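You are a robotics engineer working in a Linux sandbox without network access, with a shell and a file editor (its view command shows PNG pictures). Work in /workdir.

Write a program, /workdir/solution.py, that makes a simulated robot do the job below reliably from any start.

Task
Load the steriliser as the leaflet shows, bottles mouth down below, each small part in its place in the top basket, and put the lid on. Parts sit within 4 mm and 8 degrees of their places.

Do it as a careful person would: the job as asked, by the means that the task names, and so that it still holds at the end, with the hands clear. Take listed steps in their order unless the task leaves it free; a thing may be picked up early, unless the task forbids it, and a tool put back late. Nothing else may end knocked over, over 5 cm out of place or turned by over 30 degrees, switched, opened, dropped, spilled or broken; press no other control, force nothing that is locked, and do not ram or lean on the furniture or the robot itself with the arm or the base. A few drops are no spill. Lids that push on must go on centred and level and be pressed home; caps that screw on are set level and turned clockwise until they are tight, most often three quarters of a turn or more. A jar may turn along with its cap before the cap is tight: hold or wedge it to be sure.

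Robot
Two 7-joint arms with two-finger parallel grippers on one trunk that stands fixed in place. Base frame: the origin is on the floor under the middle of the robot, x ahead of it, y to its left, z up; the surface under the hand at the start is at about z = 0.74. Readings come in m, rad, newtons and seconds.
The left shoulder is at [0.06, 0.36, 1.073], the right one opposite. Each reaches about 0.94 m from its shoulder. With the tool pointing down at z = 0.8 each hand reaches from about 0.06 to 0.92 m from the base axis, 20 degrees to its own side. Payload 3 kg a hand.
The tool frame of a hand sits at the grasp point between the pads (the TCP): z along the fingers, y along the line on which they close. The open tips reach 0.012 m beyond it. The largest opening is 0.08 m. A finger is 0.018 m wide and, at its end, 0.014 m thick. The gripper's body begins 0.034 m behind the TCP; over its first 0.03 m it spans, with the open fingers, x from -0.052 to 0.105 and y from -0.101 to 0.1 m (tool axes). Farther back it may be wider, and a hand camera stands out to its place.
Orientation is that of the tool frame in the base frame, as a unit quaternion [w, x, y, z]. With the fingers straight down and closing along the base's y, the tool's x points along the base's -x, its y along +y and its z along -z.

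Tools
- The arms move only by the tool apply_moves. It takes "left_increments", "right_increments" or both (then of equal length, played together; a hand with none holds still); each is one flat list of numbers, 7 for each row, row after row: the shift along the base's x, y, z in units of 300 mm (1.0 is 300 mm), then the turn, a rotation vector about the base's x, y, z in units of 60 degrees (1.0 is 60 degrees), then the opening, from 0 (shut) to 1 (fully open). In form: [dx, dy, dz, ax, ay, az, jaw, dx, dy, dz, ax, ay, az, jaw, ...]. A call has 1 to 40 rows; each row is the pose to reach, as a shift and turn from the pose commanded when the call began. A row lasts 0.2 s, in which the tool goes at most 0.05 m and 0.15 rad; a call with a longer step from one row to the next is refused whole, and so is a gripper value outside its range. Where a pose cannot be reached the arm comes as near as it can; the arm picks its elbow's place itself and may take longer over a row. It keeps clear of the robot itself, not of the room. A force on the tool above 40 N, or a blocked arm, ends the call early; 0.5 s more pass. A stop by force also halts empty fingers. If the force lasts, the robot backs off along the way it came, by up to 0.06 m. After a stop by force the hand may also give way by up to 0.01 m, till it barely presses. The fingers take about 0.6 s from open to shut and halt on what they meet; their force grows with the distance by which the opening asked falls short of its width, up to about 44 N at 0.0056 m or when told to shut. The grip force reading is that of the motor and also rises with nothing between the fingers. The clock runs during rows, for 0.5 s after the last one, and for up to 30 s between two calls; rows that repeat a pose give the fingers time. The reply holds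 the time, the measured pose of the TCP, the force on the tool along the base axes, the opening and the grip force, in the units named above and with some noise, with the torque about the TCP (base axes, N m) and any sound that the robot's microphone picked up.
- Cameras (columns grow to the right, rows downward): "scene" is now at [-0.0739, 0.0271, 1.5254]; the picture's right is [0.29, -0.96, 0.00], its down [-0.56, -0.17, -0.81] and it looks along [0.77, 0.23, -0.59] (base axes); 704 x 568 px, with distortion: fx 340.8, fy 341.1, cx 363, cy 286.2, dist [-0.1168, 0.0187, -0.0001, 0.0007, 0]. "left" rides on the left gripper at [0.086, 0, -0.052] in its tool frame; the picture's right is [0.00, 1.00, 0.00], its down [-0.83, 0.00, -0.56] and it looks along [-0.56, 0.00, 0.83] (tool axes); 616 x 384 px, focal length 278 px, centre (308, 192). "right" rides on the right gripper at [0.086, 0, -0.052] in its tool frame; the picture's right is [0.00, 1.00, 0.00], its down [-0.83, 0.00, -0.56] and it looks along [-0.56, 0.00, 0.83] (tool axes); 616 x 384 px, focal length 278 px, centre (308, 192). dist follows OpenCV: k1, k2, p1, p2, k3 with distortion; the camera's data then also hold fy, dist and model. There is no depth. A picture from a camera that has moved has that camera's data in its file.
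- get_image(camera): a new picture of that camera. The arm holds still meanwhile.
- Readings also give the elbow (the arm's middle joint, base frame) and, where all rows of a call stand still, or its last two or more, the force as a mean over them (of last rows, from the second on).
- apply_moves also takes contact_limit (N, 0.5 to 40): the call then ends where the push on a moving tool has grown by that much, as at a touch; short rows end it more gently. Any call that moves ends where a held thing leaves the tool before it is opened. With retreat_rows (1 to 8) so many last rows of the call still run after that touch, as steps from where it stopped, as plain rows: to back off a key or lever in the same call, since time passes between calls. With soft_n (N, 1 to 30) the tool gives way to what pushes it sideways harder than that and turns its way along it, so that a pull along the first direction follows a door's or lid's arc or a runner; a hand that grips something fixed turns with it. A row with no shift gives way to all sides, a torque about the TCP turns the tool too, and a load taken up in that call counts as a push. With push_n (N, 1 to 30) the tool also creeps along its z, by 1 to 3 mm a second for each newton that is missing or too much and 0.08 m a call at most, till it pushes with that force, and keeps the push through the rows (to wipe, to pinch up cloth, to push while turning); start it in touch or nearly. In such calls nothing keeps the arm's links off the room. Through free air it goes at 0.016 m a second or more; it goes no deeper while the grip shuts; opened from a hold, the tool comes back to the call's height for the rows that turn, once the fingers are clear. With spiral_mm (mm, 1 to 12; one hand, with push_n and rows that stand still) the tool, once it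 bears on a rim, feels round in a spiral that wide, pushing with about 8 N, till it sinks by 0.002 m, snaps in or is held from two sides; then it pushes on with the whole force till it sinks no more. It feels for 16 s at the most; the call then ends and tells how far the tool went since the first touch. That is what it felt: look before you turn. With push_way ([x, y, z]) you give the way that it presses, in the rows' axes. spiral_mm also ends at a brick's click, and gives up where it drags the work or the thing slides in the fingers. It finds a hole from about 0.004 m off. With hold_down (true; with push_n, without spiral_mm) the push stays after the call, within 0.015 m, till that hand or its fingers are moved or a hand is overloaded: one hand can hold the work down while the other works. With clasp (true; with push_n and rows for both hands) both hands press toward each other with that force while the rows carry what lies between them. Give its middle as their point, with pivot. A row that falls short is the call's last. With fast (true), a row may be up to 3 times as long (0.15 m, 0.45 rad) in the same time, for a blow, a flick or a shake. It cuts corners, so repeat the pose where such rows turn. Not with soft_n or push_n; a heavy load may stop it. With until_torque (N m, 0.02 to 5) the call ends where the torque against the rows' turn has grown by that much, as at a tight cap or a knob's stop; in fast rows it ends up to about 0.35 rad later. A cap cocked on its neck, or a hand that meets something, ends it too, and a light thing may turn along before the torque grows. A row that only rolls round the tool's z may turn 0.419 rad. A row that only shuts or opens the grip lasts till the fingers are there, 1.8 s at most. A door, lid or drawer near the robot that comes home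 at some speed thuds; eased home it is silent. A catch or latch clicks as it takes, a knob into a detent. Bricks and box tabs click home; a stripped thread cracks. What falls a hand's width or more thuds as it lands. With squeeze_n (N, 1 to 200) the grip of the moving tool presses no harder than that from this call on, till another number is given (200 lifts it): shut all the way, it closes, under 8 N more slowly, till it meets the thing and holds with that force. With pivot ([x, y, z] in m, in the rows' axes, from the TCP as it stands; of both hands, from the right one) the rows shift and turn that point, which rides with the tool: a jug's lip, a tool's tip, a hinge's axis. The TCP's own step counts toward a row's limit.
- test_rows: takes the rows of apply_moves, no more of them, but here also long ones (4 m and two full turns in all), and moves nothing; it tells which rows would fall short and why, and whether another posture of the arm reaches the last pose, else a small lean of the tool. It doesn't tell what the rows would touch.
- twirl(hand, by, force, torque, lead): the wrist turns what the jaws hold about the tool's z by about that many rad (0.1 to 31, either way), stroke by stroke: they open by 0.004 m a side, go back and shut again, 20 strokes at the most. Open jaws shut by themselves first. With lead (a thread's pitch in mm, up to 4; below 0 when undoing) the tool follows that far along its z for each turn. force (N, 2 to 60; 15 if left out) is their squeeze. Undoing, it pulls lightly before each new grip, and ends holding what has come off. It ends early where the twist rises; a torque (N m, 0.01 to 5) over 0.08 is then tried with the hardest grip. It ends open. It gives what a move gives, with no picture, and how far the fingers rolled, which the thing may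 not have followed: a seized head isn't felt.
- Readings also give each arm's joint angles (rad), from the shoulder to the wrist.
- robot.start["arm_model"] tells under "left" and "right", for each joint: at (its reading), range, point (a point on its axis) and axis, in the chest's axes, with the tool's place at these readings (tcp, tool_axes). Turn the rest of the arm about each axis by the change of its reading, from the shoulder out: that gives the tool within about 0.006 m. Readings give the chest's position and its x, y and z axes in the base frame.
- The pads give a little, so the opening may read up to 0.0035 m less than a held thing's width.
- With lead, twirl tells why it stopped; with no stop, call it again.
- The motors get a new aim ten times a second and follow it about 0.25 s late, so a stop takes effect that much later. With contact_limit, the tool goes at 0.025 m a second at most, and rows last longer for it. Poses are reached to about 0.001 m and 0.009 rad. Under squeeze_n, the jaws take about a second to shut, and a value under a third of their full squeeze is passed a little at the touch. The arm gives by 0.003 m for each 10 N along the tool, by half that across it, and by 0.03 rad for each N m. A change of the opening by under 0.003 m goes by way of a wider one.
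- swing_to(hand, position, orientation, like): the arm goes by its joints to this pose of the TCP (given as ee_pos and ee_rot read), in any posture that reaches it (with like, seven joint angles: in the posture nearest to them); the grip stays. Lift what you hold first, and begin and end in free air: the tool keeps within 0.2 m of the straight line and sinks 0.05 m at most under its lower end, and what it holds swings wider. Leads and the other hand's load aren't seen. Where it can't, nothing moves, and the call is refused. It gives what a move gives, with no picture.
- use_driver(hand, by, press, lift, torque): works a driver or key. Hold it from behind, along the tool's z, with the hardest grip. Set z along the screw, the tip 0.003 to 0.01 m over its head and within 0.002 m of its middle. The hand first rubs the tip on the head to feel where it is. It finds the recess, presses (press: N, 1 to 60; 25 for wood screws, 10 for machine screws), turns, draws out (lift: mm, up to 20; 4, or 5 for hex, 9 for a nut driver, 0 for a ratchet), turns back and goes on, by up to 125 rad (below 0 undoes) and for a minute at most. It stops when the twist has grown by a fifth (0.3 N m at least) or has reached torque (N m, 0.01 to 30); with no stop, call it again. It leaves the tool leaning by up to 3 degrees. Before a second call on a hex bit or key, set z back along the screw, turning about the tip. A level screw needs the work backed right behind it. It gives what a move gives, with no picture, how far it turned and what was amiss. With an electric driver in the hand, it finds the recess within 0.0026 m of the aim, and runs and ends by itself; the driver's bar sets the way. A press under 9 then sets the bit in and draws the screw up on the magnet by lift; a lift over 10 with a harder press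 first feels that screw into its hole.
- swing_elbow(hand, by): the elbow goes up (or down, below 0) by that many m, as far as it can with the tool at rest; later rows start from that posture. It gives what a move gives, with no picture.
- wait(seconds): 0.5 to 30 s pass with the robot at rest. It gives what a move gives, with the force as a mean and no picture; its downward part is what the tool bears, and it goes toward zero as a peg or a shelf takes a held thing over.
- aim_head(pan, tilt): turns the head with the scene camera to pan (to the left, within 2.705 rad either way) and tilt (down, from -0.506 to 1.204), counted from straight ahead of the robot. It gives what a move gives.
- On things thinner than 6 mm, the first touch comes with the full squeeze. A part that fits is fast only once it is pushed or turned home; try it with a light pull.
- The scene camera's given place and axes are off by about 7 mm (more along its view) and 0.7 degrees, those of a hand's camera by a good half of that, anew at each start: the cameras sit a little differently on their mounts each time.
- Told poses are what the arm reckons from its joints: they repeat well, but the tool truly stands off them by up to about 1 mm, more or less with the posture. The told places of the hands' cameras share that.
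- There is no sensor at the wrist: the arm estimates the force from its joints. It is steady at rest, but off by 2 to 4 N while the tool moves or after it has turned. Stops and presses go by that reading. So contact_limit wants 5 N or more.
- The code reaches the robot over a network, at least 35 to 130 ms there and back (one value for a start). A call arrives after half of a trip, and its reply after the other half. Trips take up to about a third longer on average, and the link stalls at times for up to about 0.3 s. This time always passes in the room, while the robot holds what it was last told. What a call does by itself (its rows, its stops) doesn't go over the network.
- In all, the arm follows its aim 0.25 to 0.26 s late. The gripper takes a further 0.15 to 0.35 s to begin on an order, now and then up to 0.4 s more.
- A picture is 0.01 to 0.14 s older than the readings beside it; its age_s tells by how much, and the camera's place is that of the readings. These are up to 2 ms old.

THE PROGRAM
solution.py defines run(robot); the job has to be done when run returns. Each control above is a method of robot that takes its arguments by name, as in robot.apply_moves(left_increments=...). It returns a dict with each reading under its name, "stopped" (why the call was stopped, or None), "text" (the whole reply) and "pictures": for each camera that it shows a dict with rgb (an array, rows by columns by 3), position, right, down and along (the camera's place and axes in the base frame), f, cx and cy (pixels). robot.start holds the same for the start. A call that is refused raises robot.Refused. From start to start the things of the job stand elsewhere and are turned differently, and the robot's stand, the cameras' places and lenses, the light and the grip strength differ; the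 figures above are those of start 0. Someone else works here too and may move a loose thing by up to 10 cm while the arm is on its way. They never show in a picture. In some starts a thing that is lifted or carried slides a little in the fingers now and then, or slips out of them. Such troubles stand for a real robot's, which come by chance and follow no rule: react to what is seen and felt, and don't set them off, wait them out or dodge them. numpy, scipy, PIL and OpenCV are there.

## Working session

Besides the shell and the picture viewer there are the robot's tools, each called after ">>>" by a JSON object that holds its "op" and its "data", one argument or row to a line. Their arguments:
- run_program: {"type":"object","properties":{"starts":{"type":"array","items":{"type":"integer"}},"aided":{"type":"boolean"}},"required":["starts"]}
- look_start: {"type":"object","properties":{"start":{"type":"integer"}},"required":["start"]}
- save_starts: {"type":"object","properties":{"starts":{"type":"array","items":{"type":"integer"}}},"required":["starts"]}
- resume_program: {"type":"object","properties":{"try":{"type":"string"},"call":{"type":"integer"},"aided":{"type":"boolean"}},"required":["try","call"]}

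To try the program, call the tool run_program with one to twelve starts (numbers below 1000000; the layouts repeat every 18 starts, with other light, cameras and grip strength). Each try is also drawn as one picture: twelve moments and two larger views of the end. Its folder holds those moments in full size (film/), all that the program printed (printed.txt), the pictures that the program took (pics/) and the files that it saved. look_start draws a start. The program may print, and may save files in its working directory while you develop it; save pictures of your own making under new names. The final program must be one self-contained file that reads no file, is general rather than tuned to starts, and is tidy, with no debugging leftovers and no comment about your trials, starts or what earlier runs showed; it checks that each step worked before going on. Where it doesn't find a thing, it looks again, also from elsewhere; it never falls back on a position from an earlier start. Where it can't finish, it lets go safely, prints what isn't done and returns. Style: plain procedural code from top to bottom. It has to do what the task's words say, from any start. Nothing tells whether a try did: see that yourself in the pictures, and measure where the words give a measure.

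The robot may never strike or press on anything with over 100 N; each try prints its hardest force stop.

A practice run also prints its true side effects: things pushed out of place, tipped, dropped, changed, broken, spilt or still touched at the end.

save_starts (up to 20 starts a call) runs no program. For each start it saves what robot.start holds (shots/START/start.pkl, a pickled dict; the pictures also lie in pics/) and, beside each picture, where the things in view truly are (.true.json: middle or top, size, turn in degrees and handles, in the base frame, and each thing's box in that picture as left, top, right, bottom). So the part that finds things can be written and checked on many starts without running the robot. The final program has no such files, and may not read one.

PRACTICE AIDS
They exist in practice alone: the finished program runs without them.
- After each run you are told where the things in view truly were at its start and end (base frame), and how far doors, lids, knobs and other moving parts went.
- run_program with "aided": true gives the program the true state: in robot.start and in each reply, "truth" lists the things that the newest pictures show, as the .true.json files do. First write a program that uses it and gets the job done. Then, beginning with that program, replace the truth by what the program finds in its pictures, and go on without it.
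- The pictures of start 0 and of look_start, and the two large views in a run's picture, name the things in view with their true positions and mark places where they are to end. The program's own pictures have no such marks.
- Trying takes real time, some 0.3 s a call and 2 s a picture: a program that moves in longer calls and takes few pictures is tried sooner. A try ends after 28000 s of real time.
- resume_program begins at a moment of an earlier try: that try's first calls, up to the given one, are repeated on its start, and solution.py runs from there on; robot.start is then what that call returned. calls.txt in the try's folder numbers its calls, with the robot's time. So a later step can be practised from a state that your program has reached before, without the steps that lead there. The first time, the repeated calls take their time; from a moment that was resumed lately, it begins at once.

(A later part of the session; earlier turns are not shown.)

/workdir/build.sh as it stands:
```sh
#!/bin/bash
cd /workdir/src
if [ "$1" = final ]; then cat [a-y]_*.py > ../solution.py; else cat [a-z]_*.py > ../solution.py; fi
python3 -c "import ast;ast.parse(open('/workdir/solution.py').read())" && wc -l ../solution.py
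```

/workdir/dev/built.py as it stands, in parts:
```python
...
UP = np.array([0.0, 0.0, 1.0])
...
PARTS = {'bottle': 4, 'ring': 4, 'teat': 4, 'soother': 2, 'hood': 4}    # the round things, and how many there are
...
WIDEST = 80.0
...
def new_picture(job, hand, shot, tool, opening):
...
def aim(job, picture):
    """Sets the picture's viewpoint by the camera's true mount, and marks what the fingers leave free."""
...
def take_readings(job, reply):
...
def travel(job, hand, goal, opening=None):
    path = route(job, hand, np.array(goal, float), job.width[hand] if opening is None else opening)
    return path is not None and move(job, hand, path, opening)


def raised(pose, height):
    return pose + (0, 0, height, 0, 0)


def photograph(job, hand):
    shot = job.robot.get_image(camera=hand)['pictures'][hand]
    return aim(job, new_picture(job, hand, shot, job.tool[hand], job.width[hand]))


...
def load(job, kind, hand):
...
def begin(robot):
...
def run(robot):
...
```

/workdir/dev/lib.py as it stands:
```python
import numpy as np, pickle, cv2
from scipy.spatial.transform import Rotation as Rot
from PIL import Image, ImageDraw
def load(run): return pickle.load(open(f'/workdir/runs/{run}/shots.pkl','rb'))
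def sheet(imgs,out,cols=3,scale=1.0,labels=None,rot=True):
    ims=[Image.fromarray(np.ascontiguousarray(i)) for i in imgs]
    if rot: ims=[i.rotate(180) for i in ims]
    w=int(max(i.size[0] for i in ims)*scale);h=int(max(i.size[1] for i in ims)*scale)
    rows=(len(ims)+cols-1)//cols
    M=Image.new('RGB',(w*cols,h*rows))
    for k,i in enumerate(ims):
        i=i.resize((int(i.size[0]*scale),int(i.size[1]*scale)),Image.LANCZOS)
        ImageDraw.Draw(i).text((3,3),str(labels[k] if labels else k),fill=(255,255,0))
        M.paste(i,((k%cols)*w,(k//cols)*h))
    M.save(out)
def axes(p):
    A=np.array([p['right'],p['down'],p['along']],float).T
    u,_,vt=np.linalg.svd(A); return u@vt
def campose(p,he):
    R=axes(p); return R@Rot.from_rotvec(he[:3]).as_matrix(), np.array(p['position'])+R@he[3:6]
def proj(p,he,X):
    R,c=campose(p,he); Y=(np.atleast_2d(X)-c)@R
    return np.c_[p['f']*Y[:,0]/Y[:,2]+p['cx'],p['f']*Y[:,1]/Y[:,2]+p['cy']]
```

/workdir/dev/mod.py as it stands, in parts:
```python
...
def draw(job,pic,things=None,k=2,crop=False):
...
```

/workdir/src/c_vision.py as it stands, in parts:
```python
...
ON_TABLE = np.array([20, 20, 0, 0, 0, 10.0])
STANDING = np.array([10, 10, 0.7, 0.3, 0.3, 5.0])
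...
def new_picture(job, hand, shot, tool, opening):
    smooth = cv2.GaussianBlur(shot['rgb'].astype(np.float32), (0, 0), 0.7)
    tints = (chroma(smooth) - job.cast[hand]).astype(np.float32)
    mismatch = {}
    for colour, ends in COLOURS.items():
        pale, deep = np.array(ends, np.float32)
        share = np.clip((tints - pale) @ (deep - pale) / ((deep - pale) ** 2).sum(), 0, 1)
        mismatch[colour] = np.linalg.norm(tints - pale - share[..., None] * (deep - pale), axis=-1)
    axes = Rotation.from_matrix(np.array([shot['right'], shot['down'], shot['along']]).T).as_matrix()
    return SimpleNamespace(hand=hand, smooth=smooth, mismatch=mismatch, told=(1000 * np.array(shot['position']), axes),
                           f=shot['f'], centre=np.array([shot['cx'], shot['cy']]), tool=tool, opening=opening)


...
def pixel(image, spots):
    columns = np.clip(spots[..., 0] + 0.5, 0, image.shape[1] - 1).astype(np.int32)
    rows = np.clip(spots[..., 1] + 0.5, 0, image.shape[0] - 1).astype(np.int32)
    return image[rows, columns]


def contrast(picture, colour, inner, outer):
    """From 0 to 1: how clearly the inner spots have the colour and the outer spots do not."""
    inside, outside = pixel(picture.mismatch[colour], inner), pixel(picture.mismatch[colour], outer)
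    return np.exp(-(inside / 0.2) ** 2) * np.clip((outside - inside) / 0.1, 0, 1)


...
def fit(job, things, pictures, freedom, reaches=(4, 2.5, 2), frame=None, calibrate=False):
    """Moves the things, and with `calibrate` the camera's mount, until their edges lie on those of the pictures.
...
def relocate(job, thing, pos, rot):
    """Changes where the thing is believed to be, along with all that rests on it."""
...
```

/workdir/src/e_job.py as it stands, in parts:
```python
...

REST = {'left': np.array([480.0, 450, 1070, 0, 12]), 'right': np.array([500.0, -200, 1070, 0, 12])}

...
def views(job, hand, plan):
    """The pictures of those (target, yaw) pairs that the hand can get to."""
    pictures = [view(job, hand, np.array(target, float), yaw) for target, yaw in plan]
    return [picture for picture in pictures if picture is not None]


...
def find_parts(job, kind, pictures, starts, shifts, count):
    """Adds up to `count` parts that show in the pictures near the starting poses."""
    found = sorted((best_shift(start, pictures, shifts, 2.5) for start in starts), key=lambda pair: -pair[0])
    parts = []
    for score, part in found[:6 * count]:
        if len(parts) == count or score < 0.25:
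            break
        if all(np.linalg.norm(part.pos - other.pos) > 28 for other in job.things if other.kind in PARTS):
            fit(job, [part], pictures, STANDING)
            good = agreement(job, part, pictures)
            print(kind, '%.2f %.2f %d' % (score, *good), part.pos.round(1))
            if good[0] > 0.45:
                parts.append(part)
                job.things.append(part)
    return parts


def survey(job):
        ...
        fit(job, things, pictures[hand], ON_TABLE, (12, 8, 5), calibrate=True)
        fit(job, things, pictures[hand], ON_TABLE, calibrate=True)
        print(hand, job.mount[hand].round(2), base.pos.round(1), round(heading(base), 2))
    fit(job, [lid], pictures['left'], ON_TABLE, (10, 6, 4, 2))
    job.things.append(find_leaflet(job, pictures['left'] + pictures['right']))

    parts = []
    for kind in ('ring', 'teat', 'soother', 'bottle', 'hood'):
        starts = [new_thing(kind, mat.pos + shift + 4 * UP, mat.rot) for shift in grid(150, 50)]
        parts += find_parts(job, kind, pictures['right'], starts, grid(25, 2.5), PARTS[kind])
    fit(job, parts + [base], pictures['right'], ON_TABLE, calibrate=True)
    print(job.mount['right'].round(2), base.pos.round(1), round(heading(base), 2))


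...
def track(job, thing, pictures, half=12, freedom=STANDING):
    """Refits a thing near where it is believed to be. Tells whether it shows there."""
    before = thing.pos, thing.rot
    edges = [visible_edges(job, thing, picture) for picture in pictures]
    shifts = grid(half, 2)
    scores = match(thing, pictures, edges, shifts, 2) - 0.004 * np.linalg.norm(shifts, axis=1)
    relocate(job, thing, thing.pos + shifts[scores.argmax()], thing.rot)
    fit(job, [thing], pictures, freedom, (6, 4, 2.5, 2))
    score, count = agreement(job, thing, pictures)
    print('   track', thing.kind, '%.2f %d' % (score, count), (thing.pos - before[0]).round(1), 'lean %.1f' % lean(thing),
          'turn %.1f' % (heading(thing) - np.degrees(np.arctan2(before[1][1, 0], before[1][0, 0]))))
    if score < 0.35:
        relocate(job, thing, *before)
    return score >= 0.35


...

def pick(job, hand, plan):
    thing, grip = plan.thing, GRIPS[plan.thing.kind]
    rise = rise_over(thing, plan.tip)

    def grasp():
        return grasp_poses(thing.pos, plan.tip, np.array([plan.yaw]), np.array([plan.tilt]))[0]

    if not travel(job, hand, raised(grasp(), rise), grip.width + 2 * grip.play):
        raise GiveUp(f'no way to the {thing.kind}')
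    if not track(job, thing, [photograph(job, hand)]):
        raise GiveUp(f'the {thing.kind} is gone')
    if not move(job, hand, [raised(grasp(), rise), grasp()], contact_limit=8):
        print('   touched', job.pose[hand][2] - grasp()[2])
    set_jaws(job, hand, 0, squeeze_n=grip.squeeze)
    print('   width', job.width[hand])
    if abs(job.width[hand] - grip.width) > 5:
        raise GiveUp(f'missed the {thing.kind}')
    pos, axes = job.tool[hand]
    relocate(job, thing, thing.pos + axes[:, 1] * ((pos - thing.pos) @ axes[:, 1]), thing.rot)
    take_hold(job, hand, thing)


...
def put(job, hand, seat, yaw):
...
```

>>> {"op": "run_program", "data": {
  "starts": [0],
  "aided": true
}}

```text
start 0: the program ran to its end; ended at 136 s after 52 calls; force stops 0; side effects: none; picture: runs/006_start0/film.png
truly, at the start (base frame, m): steriliser base middle [0.606, 0.108, 0.818], turned -77.0 degrees; washed bottle middle [0.828, -0.112, 0.794], turned -90.0 degrees; washed hood middle [0.764, -0.112, 0.765], turned -90.0 degrees; washed ring middle [0.7, -0.112, 0.754], turned -90.0 degrees; latex teat middle [0.636, -0.112, 0.763], turned -90.0 degrees; washed bottle middle [0.828, -0.184, 0.794], turned -90.0 degrees; washed hood middle [0.764, -0.184, 0.765], turned -90.0 degrees; washed ring middle [0.7, -0.184, 0.754], turned -90.0 degrees; latex teat middle [0.636, -0.184, 0.763], turned -90.0 degrees; washed bottle middle [0.828, -0.256, 0.794], turned -90.0 degrees; washed hood middle [0.764, -0.256, 0.765], turned -90.0 degrees; washed ring middle [0.7, -0.256, 0.754], turned -90.0 degrees; latex teat middle [0.636, -0.256, 0.763], turned -90.0 degrees; washed bottle middle [0.828, -0.328, 0.794], turned -90.0 degrees; washed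 hood middle [0.764, -0.328, 0.765], turned -90.0 degrees; washed ring middle [0.7, -0.328, 0.754], turned -90.0 degrees
truly, at the end (base frame, m): steriliser base middle [0.606, 0.108, 0.818], turned -77.0 degrees; washed bottle middle [0.628, 0.187, 0.836], turned -90.0 degrees; washed hood middle [0.764, -0.112, 0.765], turned -90.0 degrees; washed ring middle [0.7, -0.112, 0.754], turned -90.0 degrees; latex teat middle [0.636, -0.112, 0.763], turned -90.0 degrees; washed bottle middle [0.828, -0.184, 0.794], turned -90.0 degrees; washed hood middle [0.764, -0.184, 0.765], turned -90.0 degrees; washed ring middle [0.7, -0.184, 0.754], turned -90.0 degrees; latex teat middle [0.636, -0.184, 0.763], turned -90.0 degrees; washed bottle middle [0.551, 0.168, 0.836], turned -90.0 degrees; washed hood middle [0.764, -0.256, 0.765], turned -90.0 degrees; washed ring middle [0.7, -0.256, 0.754], turned -90.0 degrees; latex teat middle [0.636, -0.256, 0.763], turned -90.0 degrees; washed bottle middle [0.662, 0.047, 0.836], turned -80.0 degrees; washed hood middle [0.764, -0.328, 0.765], turned -90.0 degrees; washed ring middle [0.7, -0.328, 0.754], turned -90.0 degrees
4 468 [ 699.7 -327.9  743.4]
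ring 0.66 0.45 425 [ 699.8 -256.   743.1]
ring 0.61 0.53 424 [ 699.8 -112.   742.8]
ring 0.56 0.49 389 [ 699.8 -183.9  742.8]
teat 0.90 0.75 321 [ 635.8 -327.7  743.1]
teat 0.87 0.77 350 [ 635.8 -256.   742.7]
teat 0.83 0.74 376 [ 635.8 -111.8  742.4]
teat 0.82 0.76 424 [ 635.9 -183.8  742.5]
soother 0.48 0.92 249 [ 572.  -111.9  743.3]
soother 0.48 0.91 306 [ 571.9 -183.7  743.5]
bottle 0.58 0.48 646 [ 827.6 -328.   742.9]
bottle 0.54 0.48 605 [ 827.8 -256.   743. ]
bottle 0.53 0.46 806 [ 827.7 -112.   742.6]
bottle 0.52 0.43 728 [ 828.  -184.   742.5]
bottle 0.46 0.42 728 [ 828.  -183.9  742.5]
hood 0.95 0.92 339 [ 763.7 -327.9  743.3]
hood 0.89 0.87 327 [ 763.9 -112.1  742.6]
hood 0.85 0.90 275 [ 763.8 -256.2  743. ]
hood 0.84 0.85 322 [ 764.1 -183.9  742.3]
[ 3.81 -2.21  3.92 -0.19  0.2   0.05] [605.3 107.3 740. ] -76.88
bottle [ 828. -112.  743.] [-72.   40.   45.5] cost 13 tip 78 yaw 190>190 tilt 10
   track bottle 0.43 177 [0.2 0.1 0.3] lean 0.1 turn 0.0
   width 47.0
   in hand 0.28 128 [ 0.4  0.2 -0.2] [ 0.1 -0.1  0. ]
   track base 0.84 538 [ 0.6 -0.1  0. ] lean 0.0 turn -0.0
   down False [-0.2 -0.  -0.4]
   track bottle 0.11 175 [-1.6 -0.2  8.1] lean 1.2 turn 0.0
   off [-0.6  0.2  0. ] True
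bottle [ 828. -328.  743.] [72.  40.  45.5] cost 4 tip 78 yaw 140>150 tilt 0
   track bottle 0.42 180 [ 0.4 -0.   0. ] lean 0.1 turn 0.0
   width 47.0
   in hand 0.24 136 [-0.2  0.3  0. ] [-0.1 -0.2 -0. ]
   track base 0.89 495 [-0.3 -0.2  0. ] lean 0.0 turn 0.1
   down True [ 0.8  0.5 -0.9]
   track bottle 0.12 180 [-0.3 -0.3 -0.8] lean 0.3 turn 0.0
   off [0.7 0.9 0. ] True
bottle [ 828. -256.  743.] [-72.  -40.   45.5] cost 5 tip 78 yaw 160>160 tilt 0
   track bottle 0.45 179 [ 0.5 -0.3 -0.1] lean 0.1 turn -0.0
   width 47.0
   in hand 0.43 136 [-0.3  0.7 -0.3] [-0.3 -0.2 -0. ]
   track base 0.89 236 [ 0.8 -0.6  0. ] lean 0.0 turn -0.2
   down False [ 0.2  0.3 -0.6]
   track bottle 0.30 178 [-1.9  0.6  0.7] lean 2.7 turn -0.0
   off [-0.1  0.3  0. ] True
Traceback (most recent call last):
  File "solution.py", line 996, in run
    _run(Rec())
    ~~~~^^^^^^^
  File "solution.py", line 969, in run
    load(job, kind, hand)
    ~~~~^^^^^^^^^^^^^^^^^
  File "solution.py", line 940, in load
    plan = plan_transfer(job, hand, things, seat)
  File "solution.py", line 831, in plan_transfer
    grip, plans = GRIPS[things[0].kind], []
                        ~~~~~~^^^
IndexError: list index out of range

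calls 52 time [136.3] cpu 26
```

```bash
cd /workdir; ls runs; df -h . | tail -1
```

```text
002_start0
003_start0
004_start0
005_start0
006_start0
/dev/vda        252G  1.7G   80G   2% /
```

```bash
cd /workdir/dev; cat > replay.py <<'EOF'
from mod import *
class End(Exception): pass
def getlog(run):
    d=glob.glob(f'/workdir/runs/{int(run):03d}_*')[0]; return pickle.load(open(d+'/log.pkl','rb'))
def unpack(r):
    r=dict(r)
    if r.get('pictures'): r['pictures']={c:{**p,'rgb':cv2.imdecode(p['rgb'],1)} for c,p in r['pictures'].items()}
    return r
class Player:
    Refused=KeyError
    def __init__(s,run,stop=None): s.start,s.log=getlog(run); s.i=0; s.stop=stop or len(s.log); s.last=None
    def __getattr__(s,name):
        def call(**kw):
            if s.i>=s.stop or s.log[s.i][0]!=name: raise End(f'{s.i} {name}')
            s.i+=1; s.last=unpack(s.log[s.i-1][2]); return s.last
        return call
def pictures_of(run,job=None):
    """all pictures of a run with call number and truth"""
    pl=Player(run); job=job or begin(pl); out=[]
    for n,(name,kw,r) in enumerate(pl.log):
        if 'left_ee_pos' in r: take_readings(job,r)
        if name=='get_image':
            h=kw['camera']; out.append((n+1,h,r,job.tool[h],job.width[h]))
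    def get(k):
        n,h,r,tool,w=out[k]; p=aim(job,new_picture(job,h,unpack(r)['pictures'][h],tool,w)); p.truth=r.get('truth'); p.n=n; return p
    return job,out,get
def play(run,stop=None,hook=None):
    pl=Player(run,stop); J=[]; b=built.begin; ph=built.photograph
    def begin2(r): J.append(b(r)); J[0].shots=[]; return J[0]
    def photo(job,hand):
        if hook and job.shots: hook(job,job.shots[-1])
        p=ph(job,hand); p.truth=pl.last.get('truth'); p.n=pl.i; job.shots.append(p); return p
    built.begin=begin2; built.photograph=photo
    try: built.run(pl)
    except End as e: print('end of log',e)
    except Exception: import traceback; traceback.print_exc()
    built.begin=b; built.photograph=ph
    return J[0]
EOF
head -14 ../runs/006_start0/printed.txt; cat > t3.py <<'EOF'
from replay import *
import io,contextlib
ims=[]
def hook(job,p):
    if len(job.shots)>10: ims.append(draw(job,p))
with contextlib.redirect_stdout(io.StringIO()): job=play(6,hook=hook)
sheet([draw(job,aim(job,p),k=1) if 0 else np.clip(p.smooth*1.2,0,255).astype(np.uint8) for p in job.shots[:10]],'/workdir/pics/s1.png',3,scale=0.9)
sheet(ims[:6],'/workdir/pics/s2.png',2,scale=0.7)
EOF
python3 t3.py 2>&1 | tail -1
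```

```text
mat search 0.77 [ 704. -224.  740.] -90
base search 0.72 [608. 112. 740.] -78
basket search 0.69 [616. 488. 740.] -84
lid search 0.59 [904. 544. 740.] -102
left [ 2.84  0.93 -2.09  0.21  0.17 -0.16] [606.6 106.  740. ] -76.94
right [ 2.78 -2.31  4.5  -0.23  0.36  0.06] [605.5 107.  740. ] -76.97
leaflet 0.75 [814. 155. 743.] -90
ring 0.79 0.54 468 [ 699.7 -327.9  743.4]
ring 0.66 0.45 425 [ 699.8 -256.   743.1]
ring 0.61 0.53 424 [ 699.8 -112.   742.8]
ring 0.56 0.49 389 [ 699.8 -183.9  742.8]
teat 0.90 0.75 321 [ 635.8 -327.7  743.1]
teat 0.87 0.77 350 [ 635.8 -256.   742.7]
teat 0.83 0.74 376 [ 635.8 -111.8  742.4]
IndexError: list index out of range
```

View /workdir/pics/s1.png

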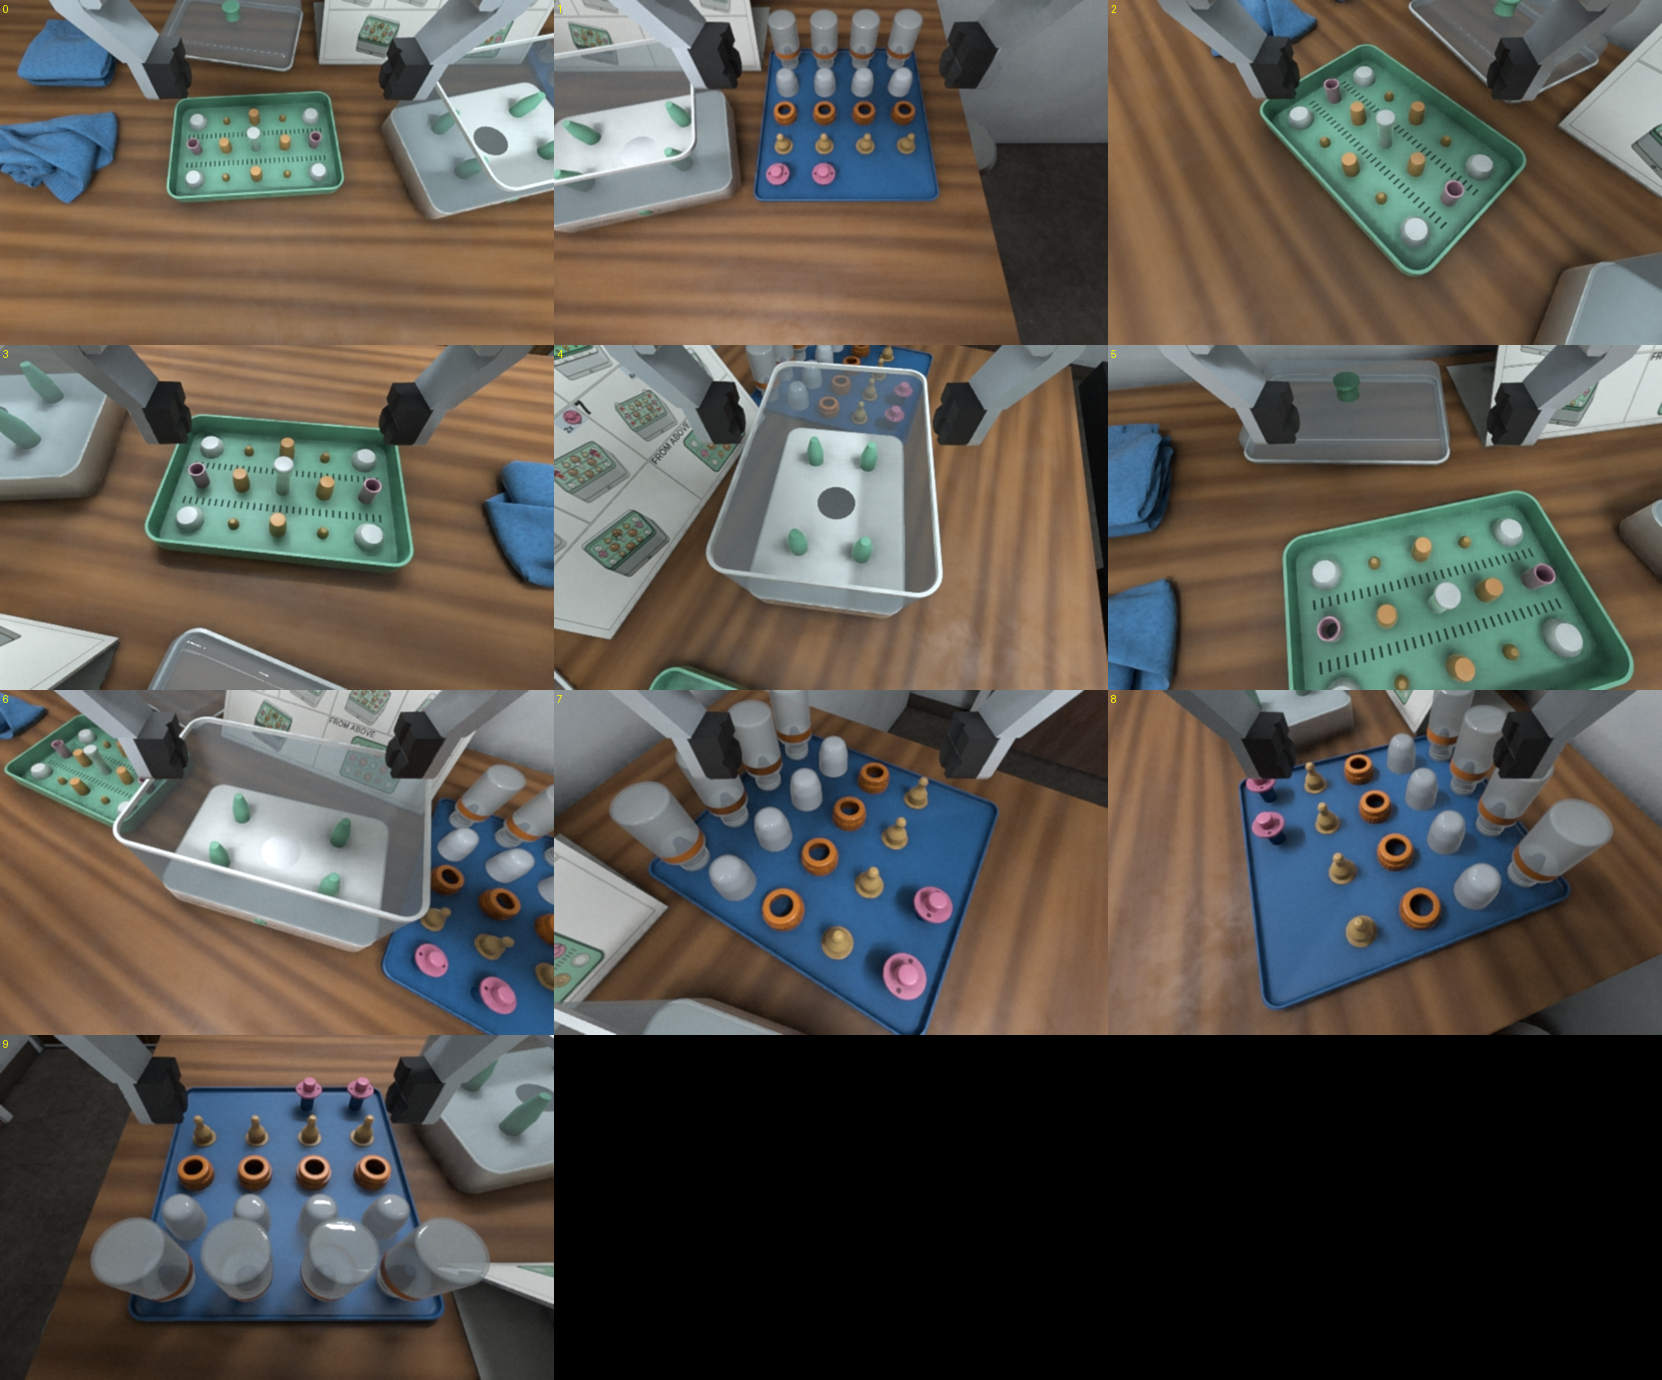

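View /workdir/pics/s2.png

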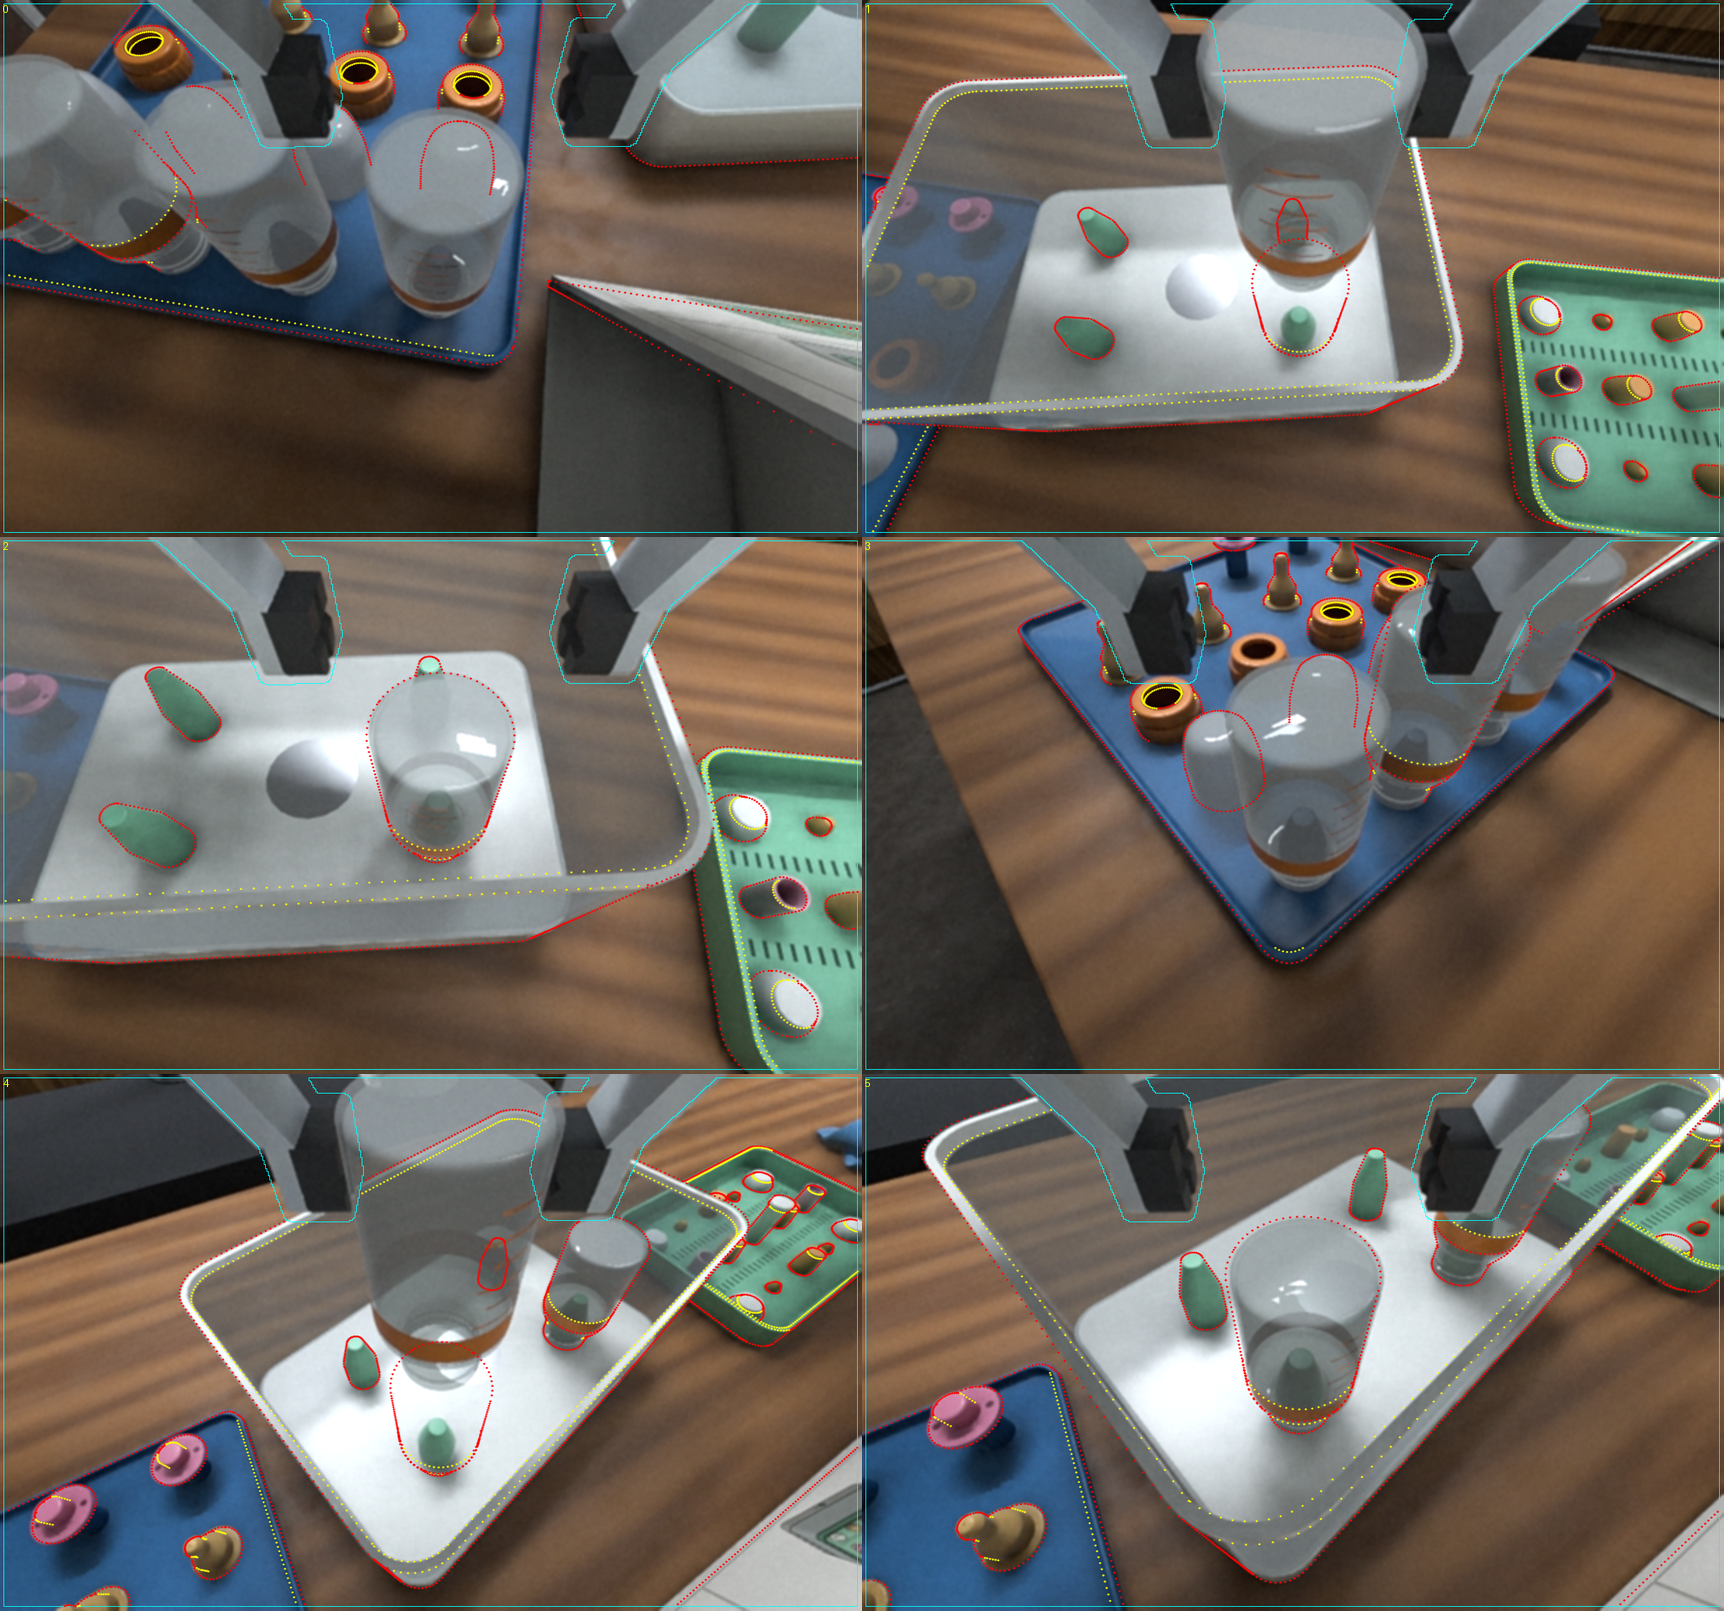

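```bash
cd /workdir/src; python3 - <<'EOF'
s=open('c_vision.py').read()
s=s.replace("""    return np.exp(-(inside / 0.2) ** 2) * np.clip((outside - inside) / 0.1, 0, 1)
""","""    shading = np.minimum(abs(pixel(picture.light, inner) - pixel(picture.light, outer)) / 0.25, 0.6)
    return np.exp(-(inside / 0.25) ** 2) * np.clip((outside - inside) / 0.1 + shading, 0, 1)
""")
s=s.replace("hand=hand, smooth=smooth, mismatch=mismatch, told=","hand=hand, smooth=smooth, light=np.log(smooth.mean(2) + 6), mismatch=mismatch, told=")
open('c_vision.py','w').write(s)
s=open('e_job.py').read()
s=s.replace("fit(job, [part], pictures, STANDING)","fit(job, [part], pictures, ON_TABLE)").replace("good[0] > 0.45","good[0] > 0.35")
s=s.replace("mat.pos + shift + 4 * UP","mat.pos + shift + (4.7 if kind == 'soother' else 4) * UP")
s=s.replace("[480.0, 450, 1070, 0, 12]","[540.0, 450, 1070, 0, 5]").replace("[500.0, -200, 1070, 0, 12]","[540.0, -170, 1070, 0, 5]")
s=s.replace("""        pick(job, hand, plan)
        put(job, hand, seat, plan.put_yaw)
""","""        try:
            pick(job, hand, plan)
            put(job, hand, seat, plan.put_yaw)
        except GiveUp as reason:
            print('TROUBLE', reason, job.width[hand])
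            photograph(job, hand)
            if job.held[hand] is not None:
                job.held[hand][0].hand, job.held[hand] = None, None
            job.things = [thing for thing in job.things if thing is not plan.thing or kind not in PARTS]
            travel(job, hand, raised(job.pose[hand], 60), WIDEST)
            views(job, hand, [(plan.thing.pos * (1, 1, 0) + 760 * UP, 0), (plan.thing.pos * (1, 1, 0) + 760 * UP, 70)])
            if kind not in PARTS:
                raise
""")
s=s.replace("    if score < 0.35:\n        relocate(job, thing, *before)\n    return score >= 0.35","    if score < 0.3:\n        relocate(job, thing, *before)\n    return score >= 0.3")
open('e_job.py','w').write(s)
EOF
cat >> z_dev.py <<'EOF'
    print('.' * 1500)
EOF
sed -i "s/print('.' \* 1500)/print(' ' * 2600)/" z_dev.py; ../build.sh
```

```text
1013 ../solution.py
```

>>> {"op": "run_program", "data": {
  "starts": [0,2,5,7],
  "aided": true
}}

```text
start 0: the program ran to its end; ended at 528 s after 234 calls; force stops 0; side effects: none; picture: runs/007_start0/film.png
truly, at the start (base frame, m): steriliser base middle [0.606, 0.108, 0.818], turned -77.0 degrees; washed bottle middle [0.828, -0.112, 0.794], turned -90.0 degrees; washed hood middle [0.764, -0.112, 0.765], turned -90.0 degrees; washed ring middle [0.7, -0.112, 0.754], turned -90.0 degrees; latex teat middle [0.636, -0.112, 0.763], turned -90.0 degrees; washed bottle middle [0.828, -0.184, 0.794], turned -90.0 degrees; washed hood middle [0.764, -0.184, 0.765], turned -90.0 degrees; washed ring middle [0.7, -0.184, 0.754], turned -90.0 degrees; latex teat middle [0.636, -0.184, 0.763], turned -90.0 degrees; washed bottle middle [0.828, -0.256, 0.794], turned -90.0 degrees; washed hood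 middle [0.764, -0.256, 0.765], turned -90.0 degrees; washed ring middle [0.7, -0.256, 0.754], turned -90.0 degrees; latex teat middle [0.636, -0.256, 0.763], turned -90.0 degrees; washed bottle middle [0.828, -0.328, 0.794], turned -90.0 degrees; washed hood middle [0.764, -0.328, 0.765], turned -90.0 degrees; washed ring middle [0.7, -0.328, 0.754], turned -90.0 degrees
truly, at the end (base frame, m): steriliser base middle [0.606, 0.108, 0.818], turned -77.0 degrees; washed bottle middle [0.583, 0.029, 0.836], turned -90.0 degrees; washed hood middle [0.687, 0.022, 0.92], turned -93.0 degrees; washed ring middle [0.553, 0.098, 0.905], turned -60.0 degrees; latex teat middle [0.567, 0.045, 0.914], turned -101.0 degrees; washed bottle middle [0.551, 0.169, 0.836], turned -95.0 degrees; washed hood middle [0.529, 0.197, 0.917], turned -71.0 degrees; washed ring middle [0.595, 0.16, 0.907], turned -90.0 degrees; latex teat middle [0.676, 0.071, 0.918], turned -91.0 degrees; washed hood middle [0.579, -0.003, 0.917], turned -88.0 degrees; washed ring middle [0.664, 0.122, 0.909], turned -90.0 degrees; latex teat middle [0.65, 0.173, 0.918], turned -89.0 degrees; washed hood middle [0.752, 0.03, 0.76], turned 87.0 degrees; washed ring middle [0.621, 0.06, 0.907], turned -91.0 degrees; latex teat middle [0.542, 0.147, 0.914], turned -81.0 degrees; dummy middle [0.633, 0.009, 0.919], turned -77.0 degrees

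start 2: the program ran to its end; ended at 271 s after 117 calls; force stops 0; side effects: none; picture: runs/007_start2/film.png
truly, at the start (base frame, m): steriliser base middle [0.68, 0.123, 0.818], turned -107.0 degrees; washed bottle middle [0.857, -0.157, 0.794], turned -90.0 degrees; washed hood middle [0.793, -0.158, 0.765], turned -90.0 degrees; washed ring middle [0.729, -0.158, 0.754], turned -90.0 degrees; latex teat middle [0.665, -0.158, 0.763], turned -90.0 degrees; washed bottle middle [0.857, -0.229, 0.794], turned -90.0 degrees; washed hood middle [0.793, -0.23, 0.765], turned -90.0 degrees; washed ring middle [0.729, -0.23, 0.754], turned -90.0 degrees; latex teat middle [0.665, -0.23, 0.763], turned -90.0 degrees; washed bottle middle [0.858, -0.301, 0.794], turned -90.0 degrees; washed hood middle [0.794, -0.302, 0.765], turned -90.0 degrees; washed ring middle [0.73, -0.302, 0.754], turned -90.0 degrees; latex teat middle [0.666, -0.302, 0.763], turned -90.0 degrees; washed bottle middle [0.858, -0.373, 0.794], turned -90.0 degrees; washed hood middle [0.794, -0.374, 0.765], turned -90.0 degrees; washed ring middle [0.73, -0.374, 0.754], turned -90.0 degrees
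truly, at the end (base frame, m): steriliser base middle [0.68, 0.123, 0.818], turned -107.0 degrees; washed hood middle [0.793, -0.158, 0.765], turned -90.0 degrees; washed ring middle [0.665, 0.075, 0.904], turned -109.0 degrees; latex teat middle [0.665, -0.158, 0.763], turned -90.0 degrees; washed hood middle [0.793, -0.23, 0.765], turned -90.0 degrees; washed ring middle [0.736, 0.107, 0.904], turned -90.0 degrees; latex teat middle [0.665, -0.23, 0.763], turned -90.0 degrees; washed hood middle [0.794, -0.302, 0.765], turned -90.0 degrees; washed ring middle [0.694, 0.174, 0.904], turned -51.0 degrees; latex teat middle [0.666, -0.302, 0.763], turned -90.0 degrees; washed hood middle [0.794, -0.374, 0.765], turned -90.0 degrees; washed ring middle [0.625, 0.14, 0.904], turned -81.0 degrees; latex teat middle [0.666, -0.374, 0.763], turned -90.0 degrees; dummy middle [0.601, -0.158, 0.766], turned -90.0 degrees; dummy middle [0.601, -0.23, 0.766], turned -90.0 degrees; top basket middle [0.68, 0.123, 0.917], turned -107.0 degrees

start 5: the program ran to its end; ended at 184 s after 72 calls; force stops 0; side effects: none; picture: runs/007_start5/film.png
truly, at the start (base frame, m): steriliser base middle [0.661, 0.076, 0.818], turned -99.0 degrees; washed bottle middle [0.858, -0.162, 0.794], turned -91.0 degrees; washed hood middle [0.794, -0.161, 0.765], turned -91.0 degrees; washed ring middle [0.73, -0.159, 0.754], turned -91.0 degrees; latex teat middle [0.666, -0.158, 0.763], turned -91.0 degrees; washed bottle middle [0.857, -0.234, 0.794], turned -91.0 degrees; washed hood middle [0.793, -0.233, 0.765], turned -91.0 degrees; washed ring middle [0.729, -0.231, 0.754], turned -91.0 degrees; latex teat middle [0.665, -0.23, 0.763], turned -91.0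 degrees; washed bottle middle [0.855, -0.306, 0.794], turned -91.0 degrees; washed hood middle [0.791, -0.304, 0.765], turned -91.0 degrees; washed ring middle [0.727, -0.303, 0.754], turned -91.0 degrees; latex teat middle [0.663, -0.302, 0.763], turned -91.0 degrees; washed bottle middle [0.854, -0.378, 0.794], turned -91.0 degrees; washed hood middle [0.79, -0.376, 0.765], turned -91.0 degrees; washed ring middle [0.726, -0.375, 0.754], turned -91.0 degrees
truly, at the end (base frame, m): steriliser base middle [0.661, 0.076, 0.818], turned -99.0 degrees; washed bottle middle [0.61, 0.012, 0.836], turned -101.0 degrees; washed hood middle [0.794, -0.161, 0.765], turned -91.0 degrees; washed ring middle [0.73, -0.159, 0.754], turned -91.0 degrees; latex teat middle [0.666, -0.158, 0.763], turned -91.0 degrees; washed bottle middle [0.689, -0.001, 0.836], turned -91.0 degrees; washed hood middle [0.793, -0.233, 0.765], turned -91.0 degrees; washed ring middle [0.729, -0.231, 0.754], turned -91.0 degrees; latex teat middle [0.665, -0.23, 0.763], turned -91.0 degrees; washed bottle middle [0.633, 0.153, 0.836], turned -91.0 degrees; washed hood middle [0.791, -0.304, 0.765], turned -91.0 degrees; washed ring middle [0.727, -0.303, 0.754], turned -91.0 degrees; latex teat middle [0.663, -0.302, 0.763], turned -91.0 degrees; washed bottle middle [0.712, 0.14, 0.836], turned -21.0 degrees; washed hood middle [0.79, -0.376, 0.765], turned -91.0 degrees; washed ring middle [0.726, -0.375, 0.754], turned -91.0 degrees

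start 7: the program ran to its end; ended at 523 s after 232 calls; force stops 0; side effects: none; picture: runs/007_start7/film.png
truly, at the start (base frame, m): steriliser base middle [0.612, 0.062, 0.818], turned -106.0 degrees; washed bottle middle [0.83, -0.208, 0.794], turned -89.0 degrees; washed hood middle [0.766, -0.209, 0.765], turned -89.0 degrees; washed ring middle [0.702, -0.21, 0.754], turned -89.0 degrees; latex teat middle [0.638, -0.211, 0.763], turned -89.0 degrees; washed bottle middle [0.831, -0.28, 0.794], turned -89.0 degrees; washed hood middle [0.767, -0.281, 0.765], turned -89.0 degrees; washed ring middle [0.703, -0.282, 0.754], turned -89.0 degrees; latex teat middle [0.639, -0.283, 0.763], turned -89.0 degrees; washed bottle middle [0.832, -0.352, 0.794], turned -89.0 degrees; washed hood middle [0.768, -0.353, 0.765], turned -89.0 degrees; washed ring middle [0.704, -0.354, 0.754], turned -89.0 degrees; latex teat middle [0.64, -0.355, 0.763], turned -89.0 degrees; washed bottle middle [0.833, -0.424, 0.794], turned -89.0 degrees; washed hood middle [0.769, -0.425, 0.765], turned -89.0 degrees; washed ring middle [0.705, -0.426, 0.754], turned -89.0 degrees
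truly, at the end (base frame, m): steriliser base middle [0.612, 0.062, 0.818], turned -106.0 degrees; washed hood middle [0.694, 0.148, 0.916], turned -59.0 degrees; washed ring middle [0.598, 0.011, 0.904], turned -86.0 degrees; latex teat middle [0.653, -0.002, 0.913], turned -94.0 degrees; washed hood middle [0.585, 0.176, 0.916], turned -68.0 degrees; washed ring middle [0.664, 0.046, 0.904], turned -90.0 degrees; latex teat middle [0.68, 0.098, 0.913], turned -88.0 degrees; washed hood middle [0.532, -0.024, 0.916], turned -89.0 degrees; washed ring middle [0.628, 0.114, 0.904], turned -89.0 degrees; latex teat middle [0.544, 0.027, 0.913], turned -88.0 degrees; washed bottle middle [0.567, -0.043, 0.81], turned -106.0 degrees; washed hood middle [0.638, -0.052, 0.916], turned -92.0 degrees; washed ring middle [0.56, 0.076, 0.904], turned -69.0 degrees; latex teat middle [0.572, 0.127, 0.913], turned -94.0 degrees; dummy middle [0.585, -0.037, 0.916], turned -105.0 degrees; dummy middle [0.641, 0.162, 0.916], turned -107.0 degrees
```

```bash
cd /workdir; ls runs
```

```text
002_start0
003_start0
004_start0
005_start0
006_start0
007_start0
007_start2
007_start5
007_start7
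```

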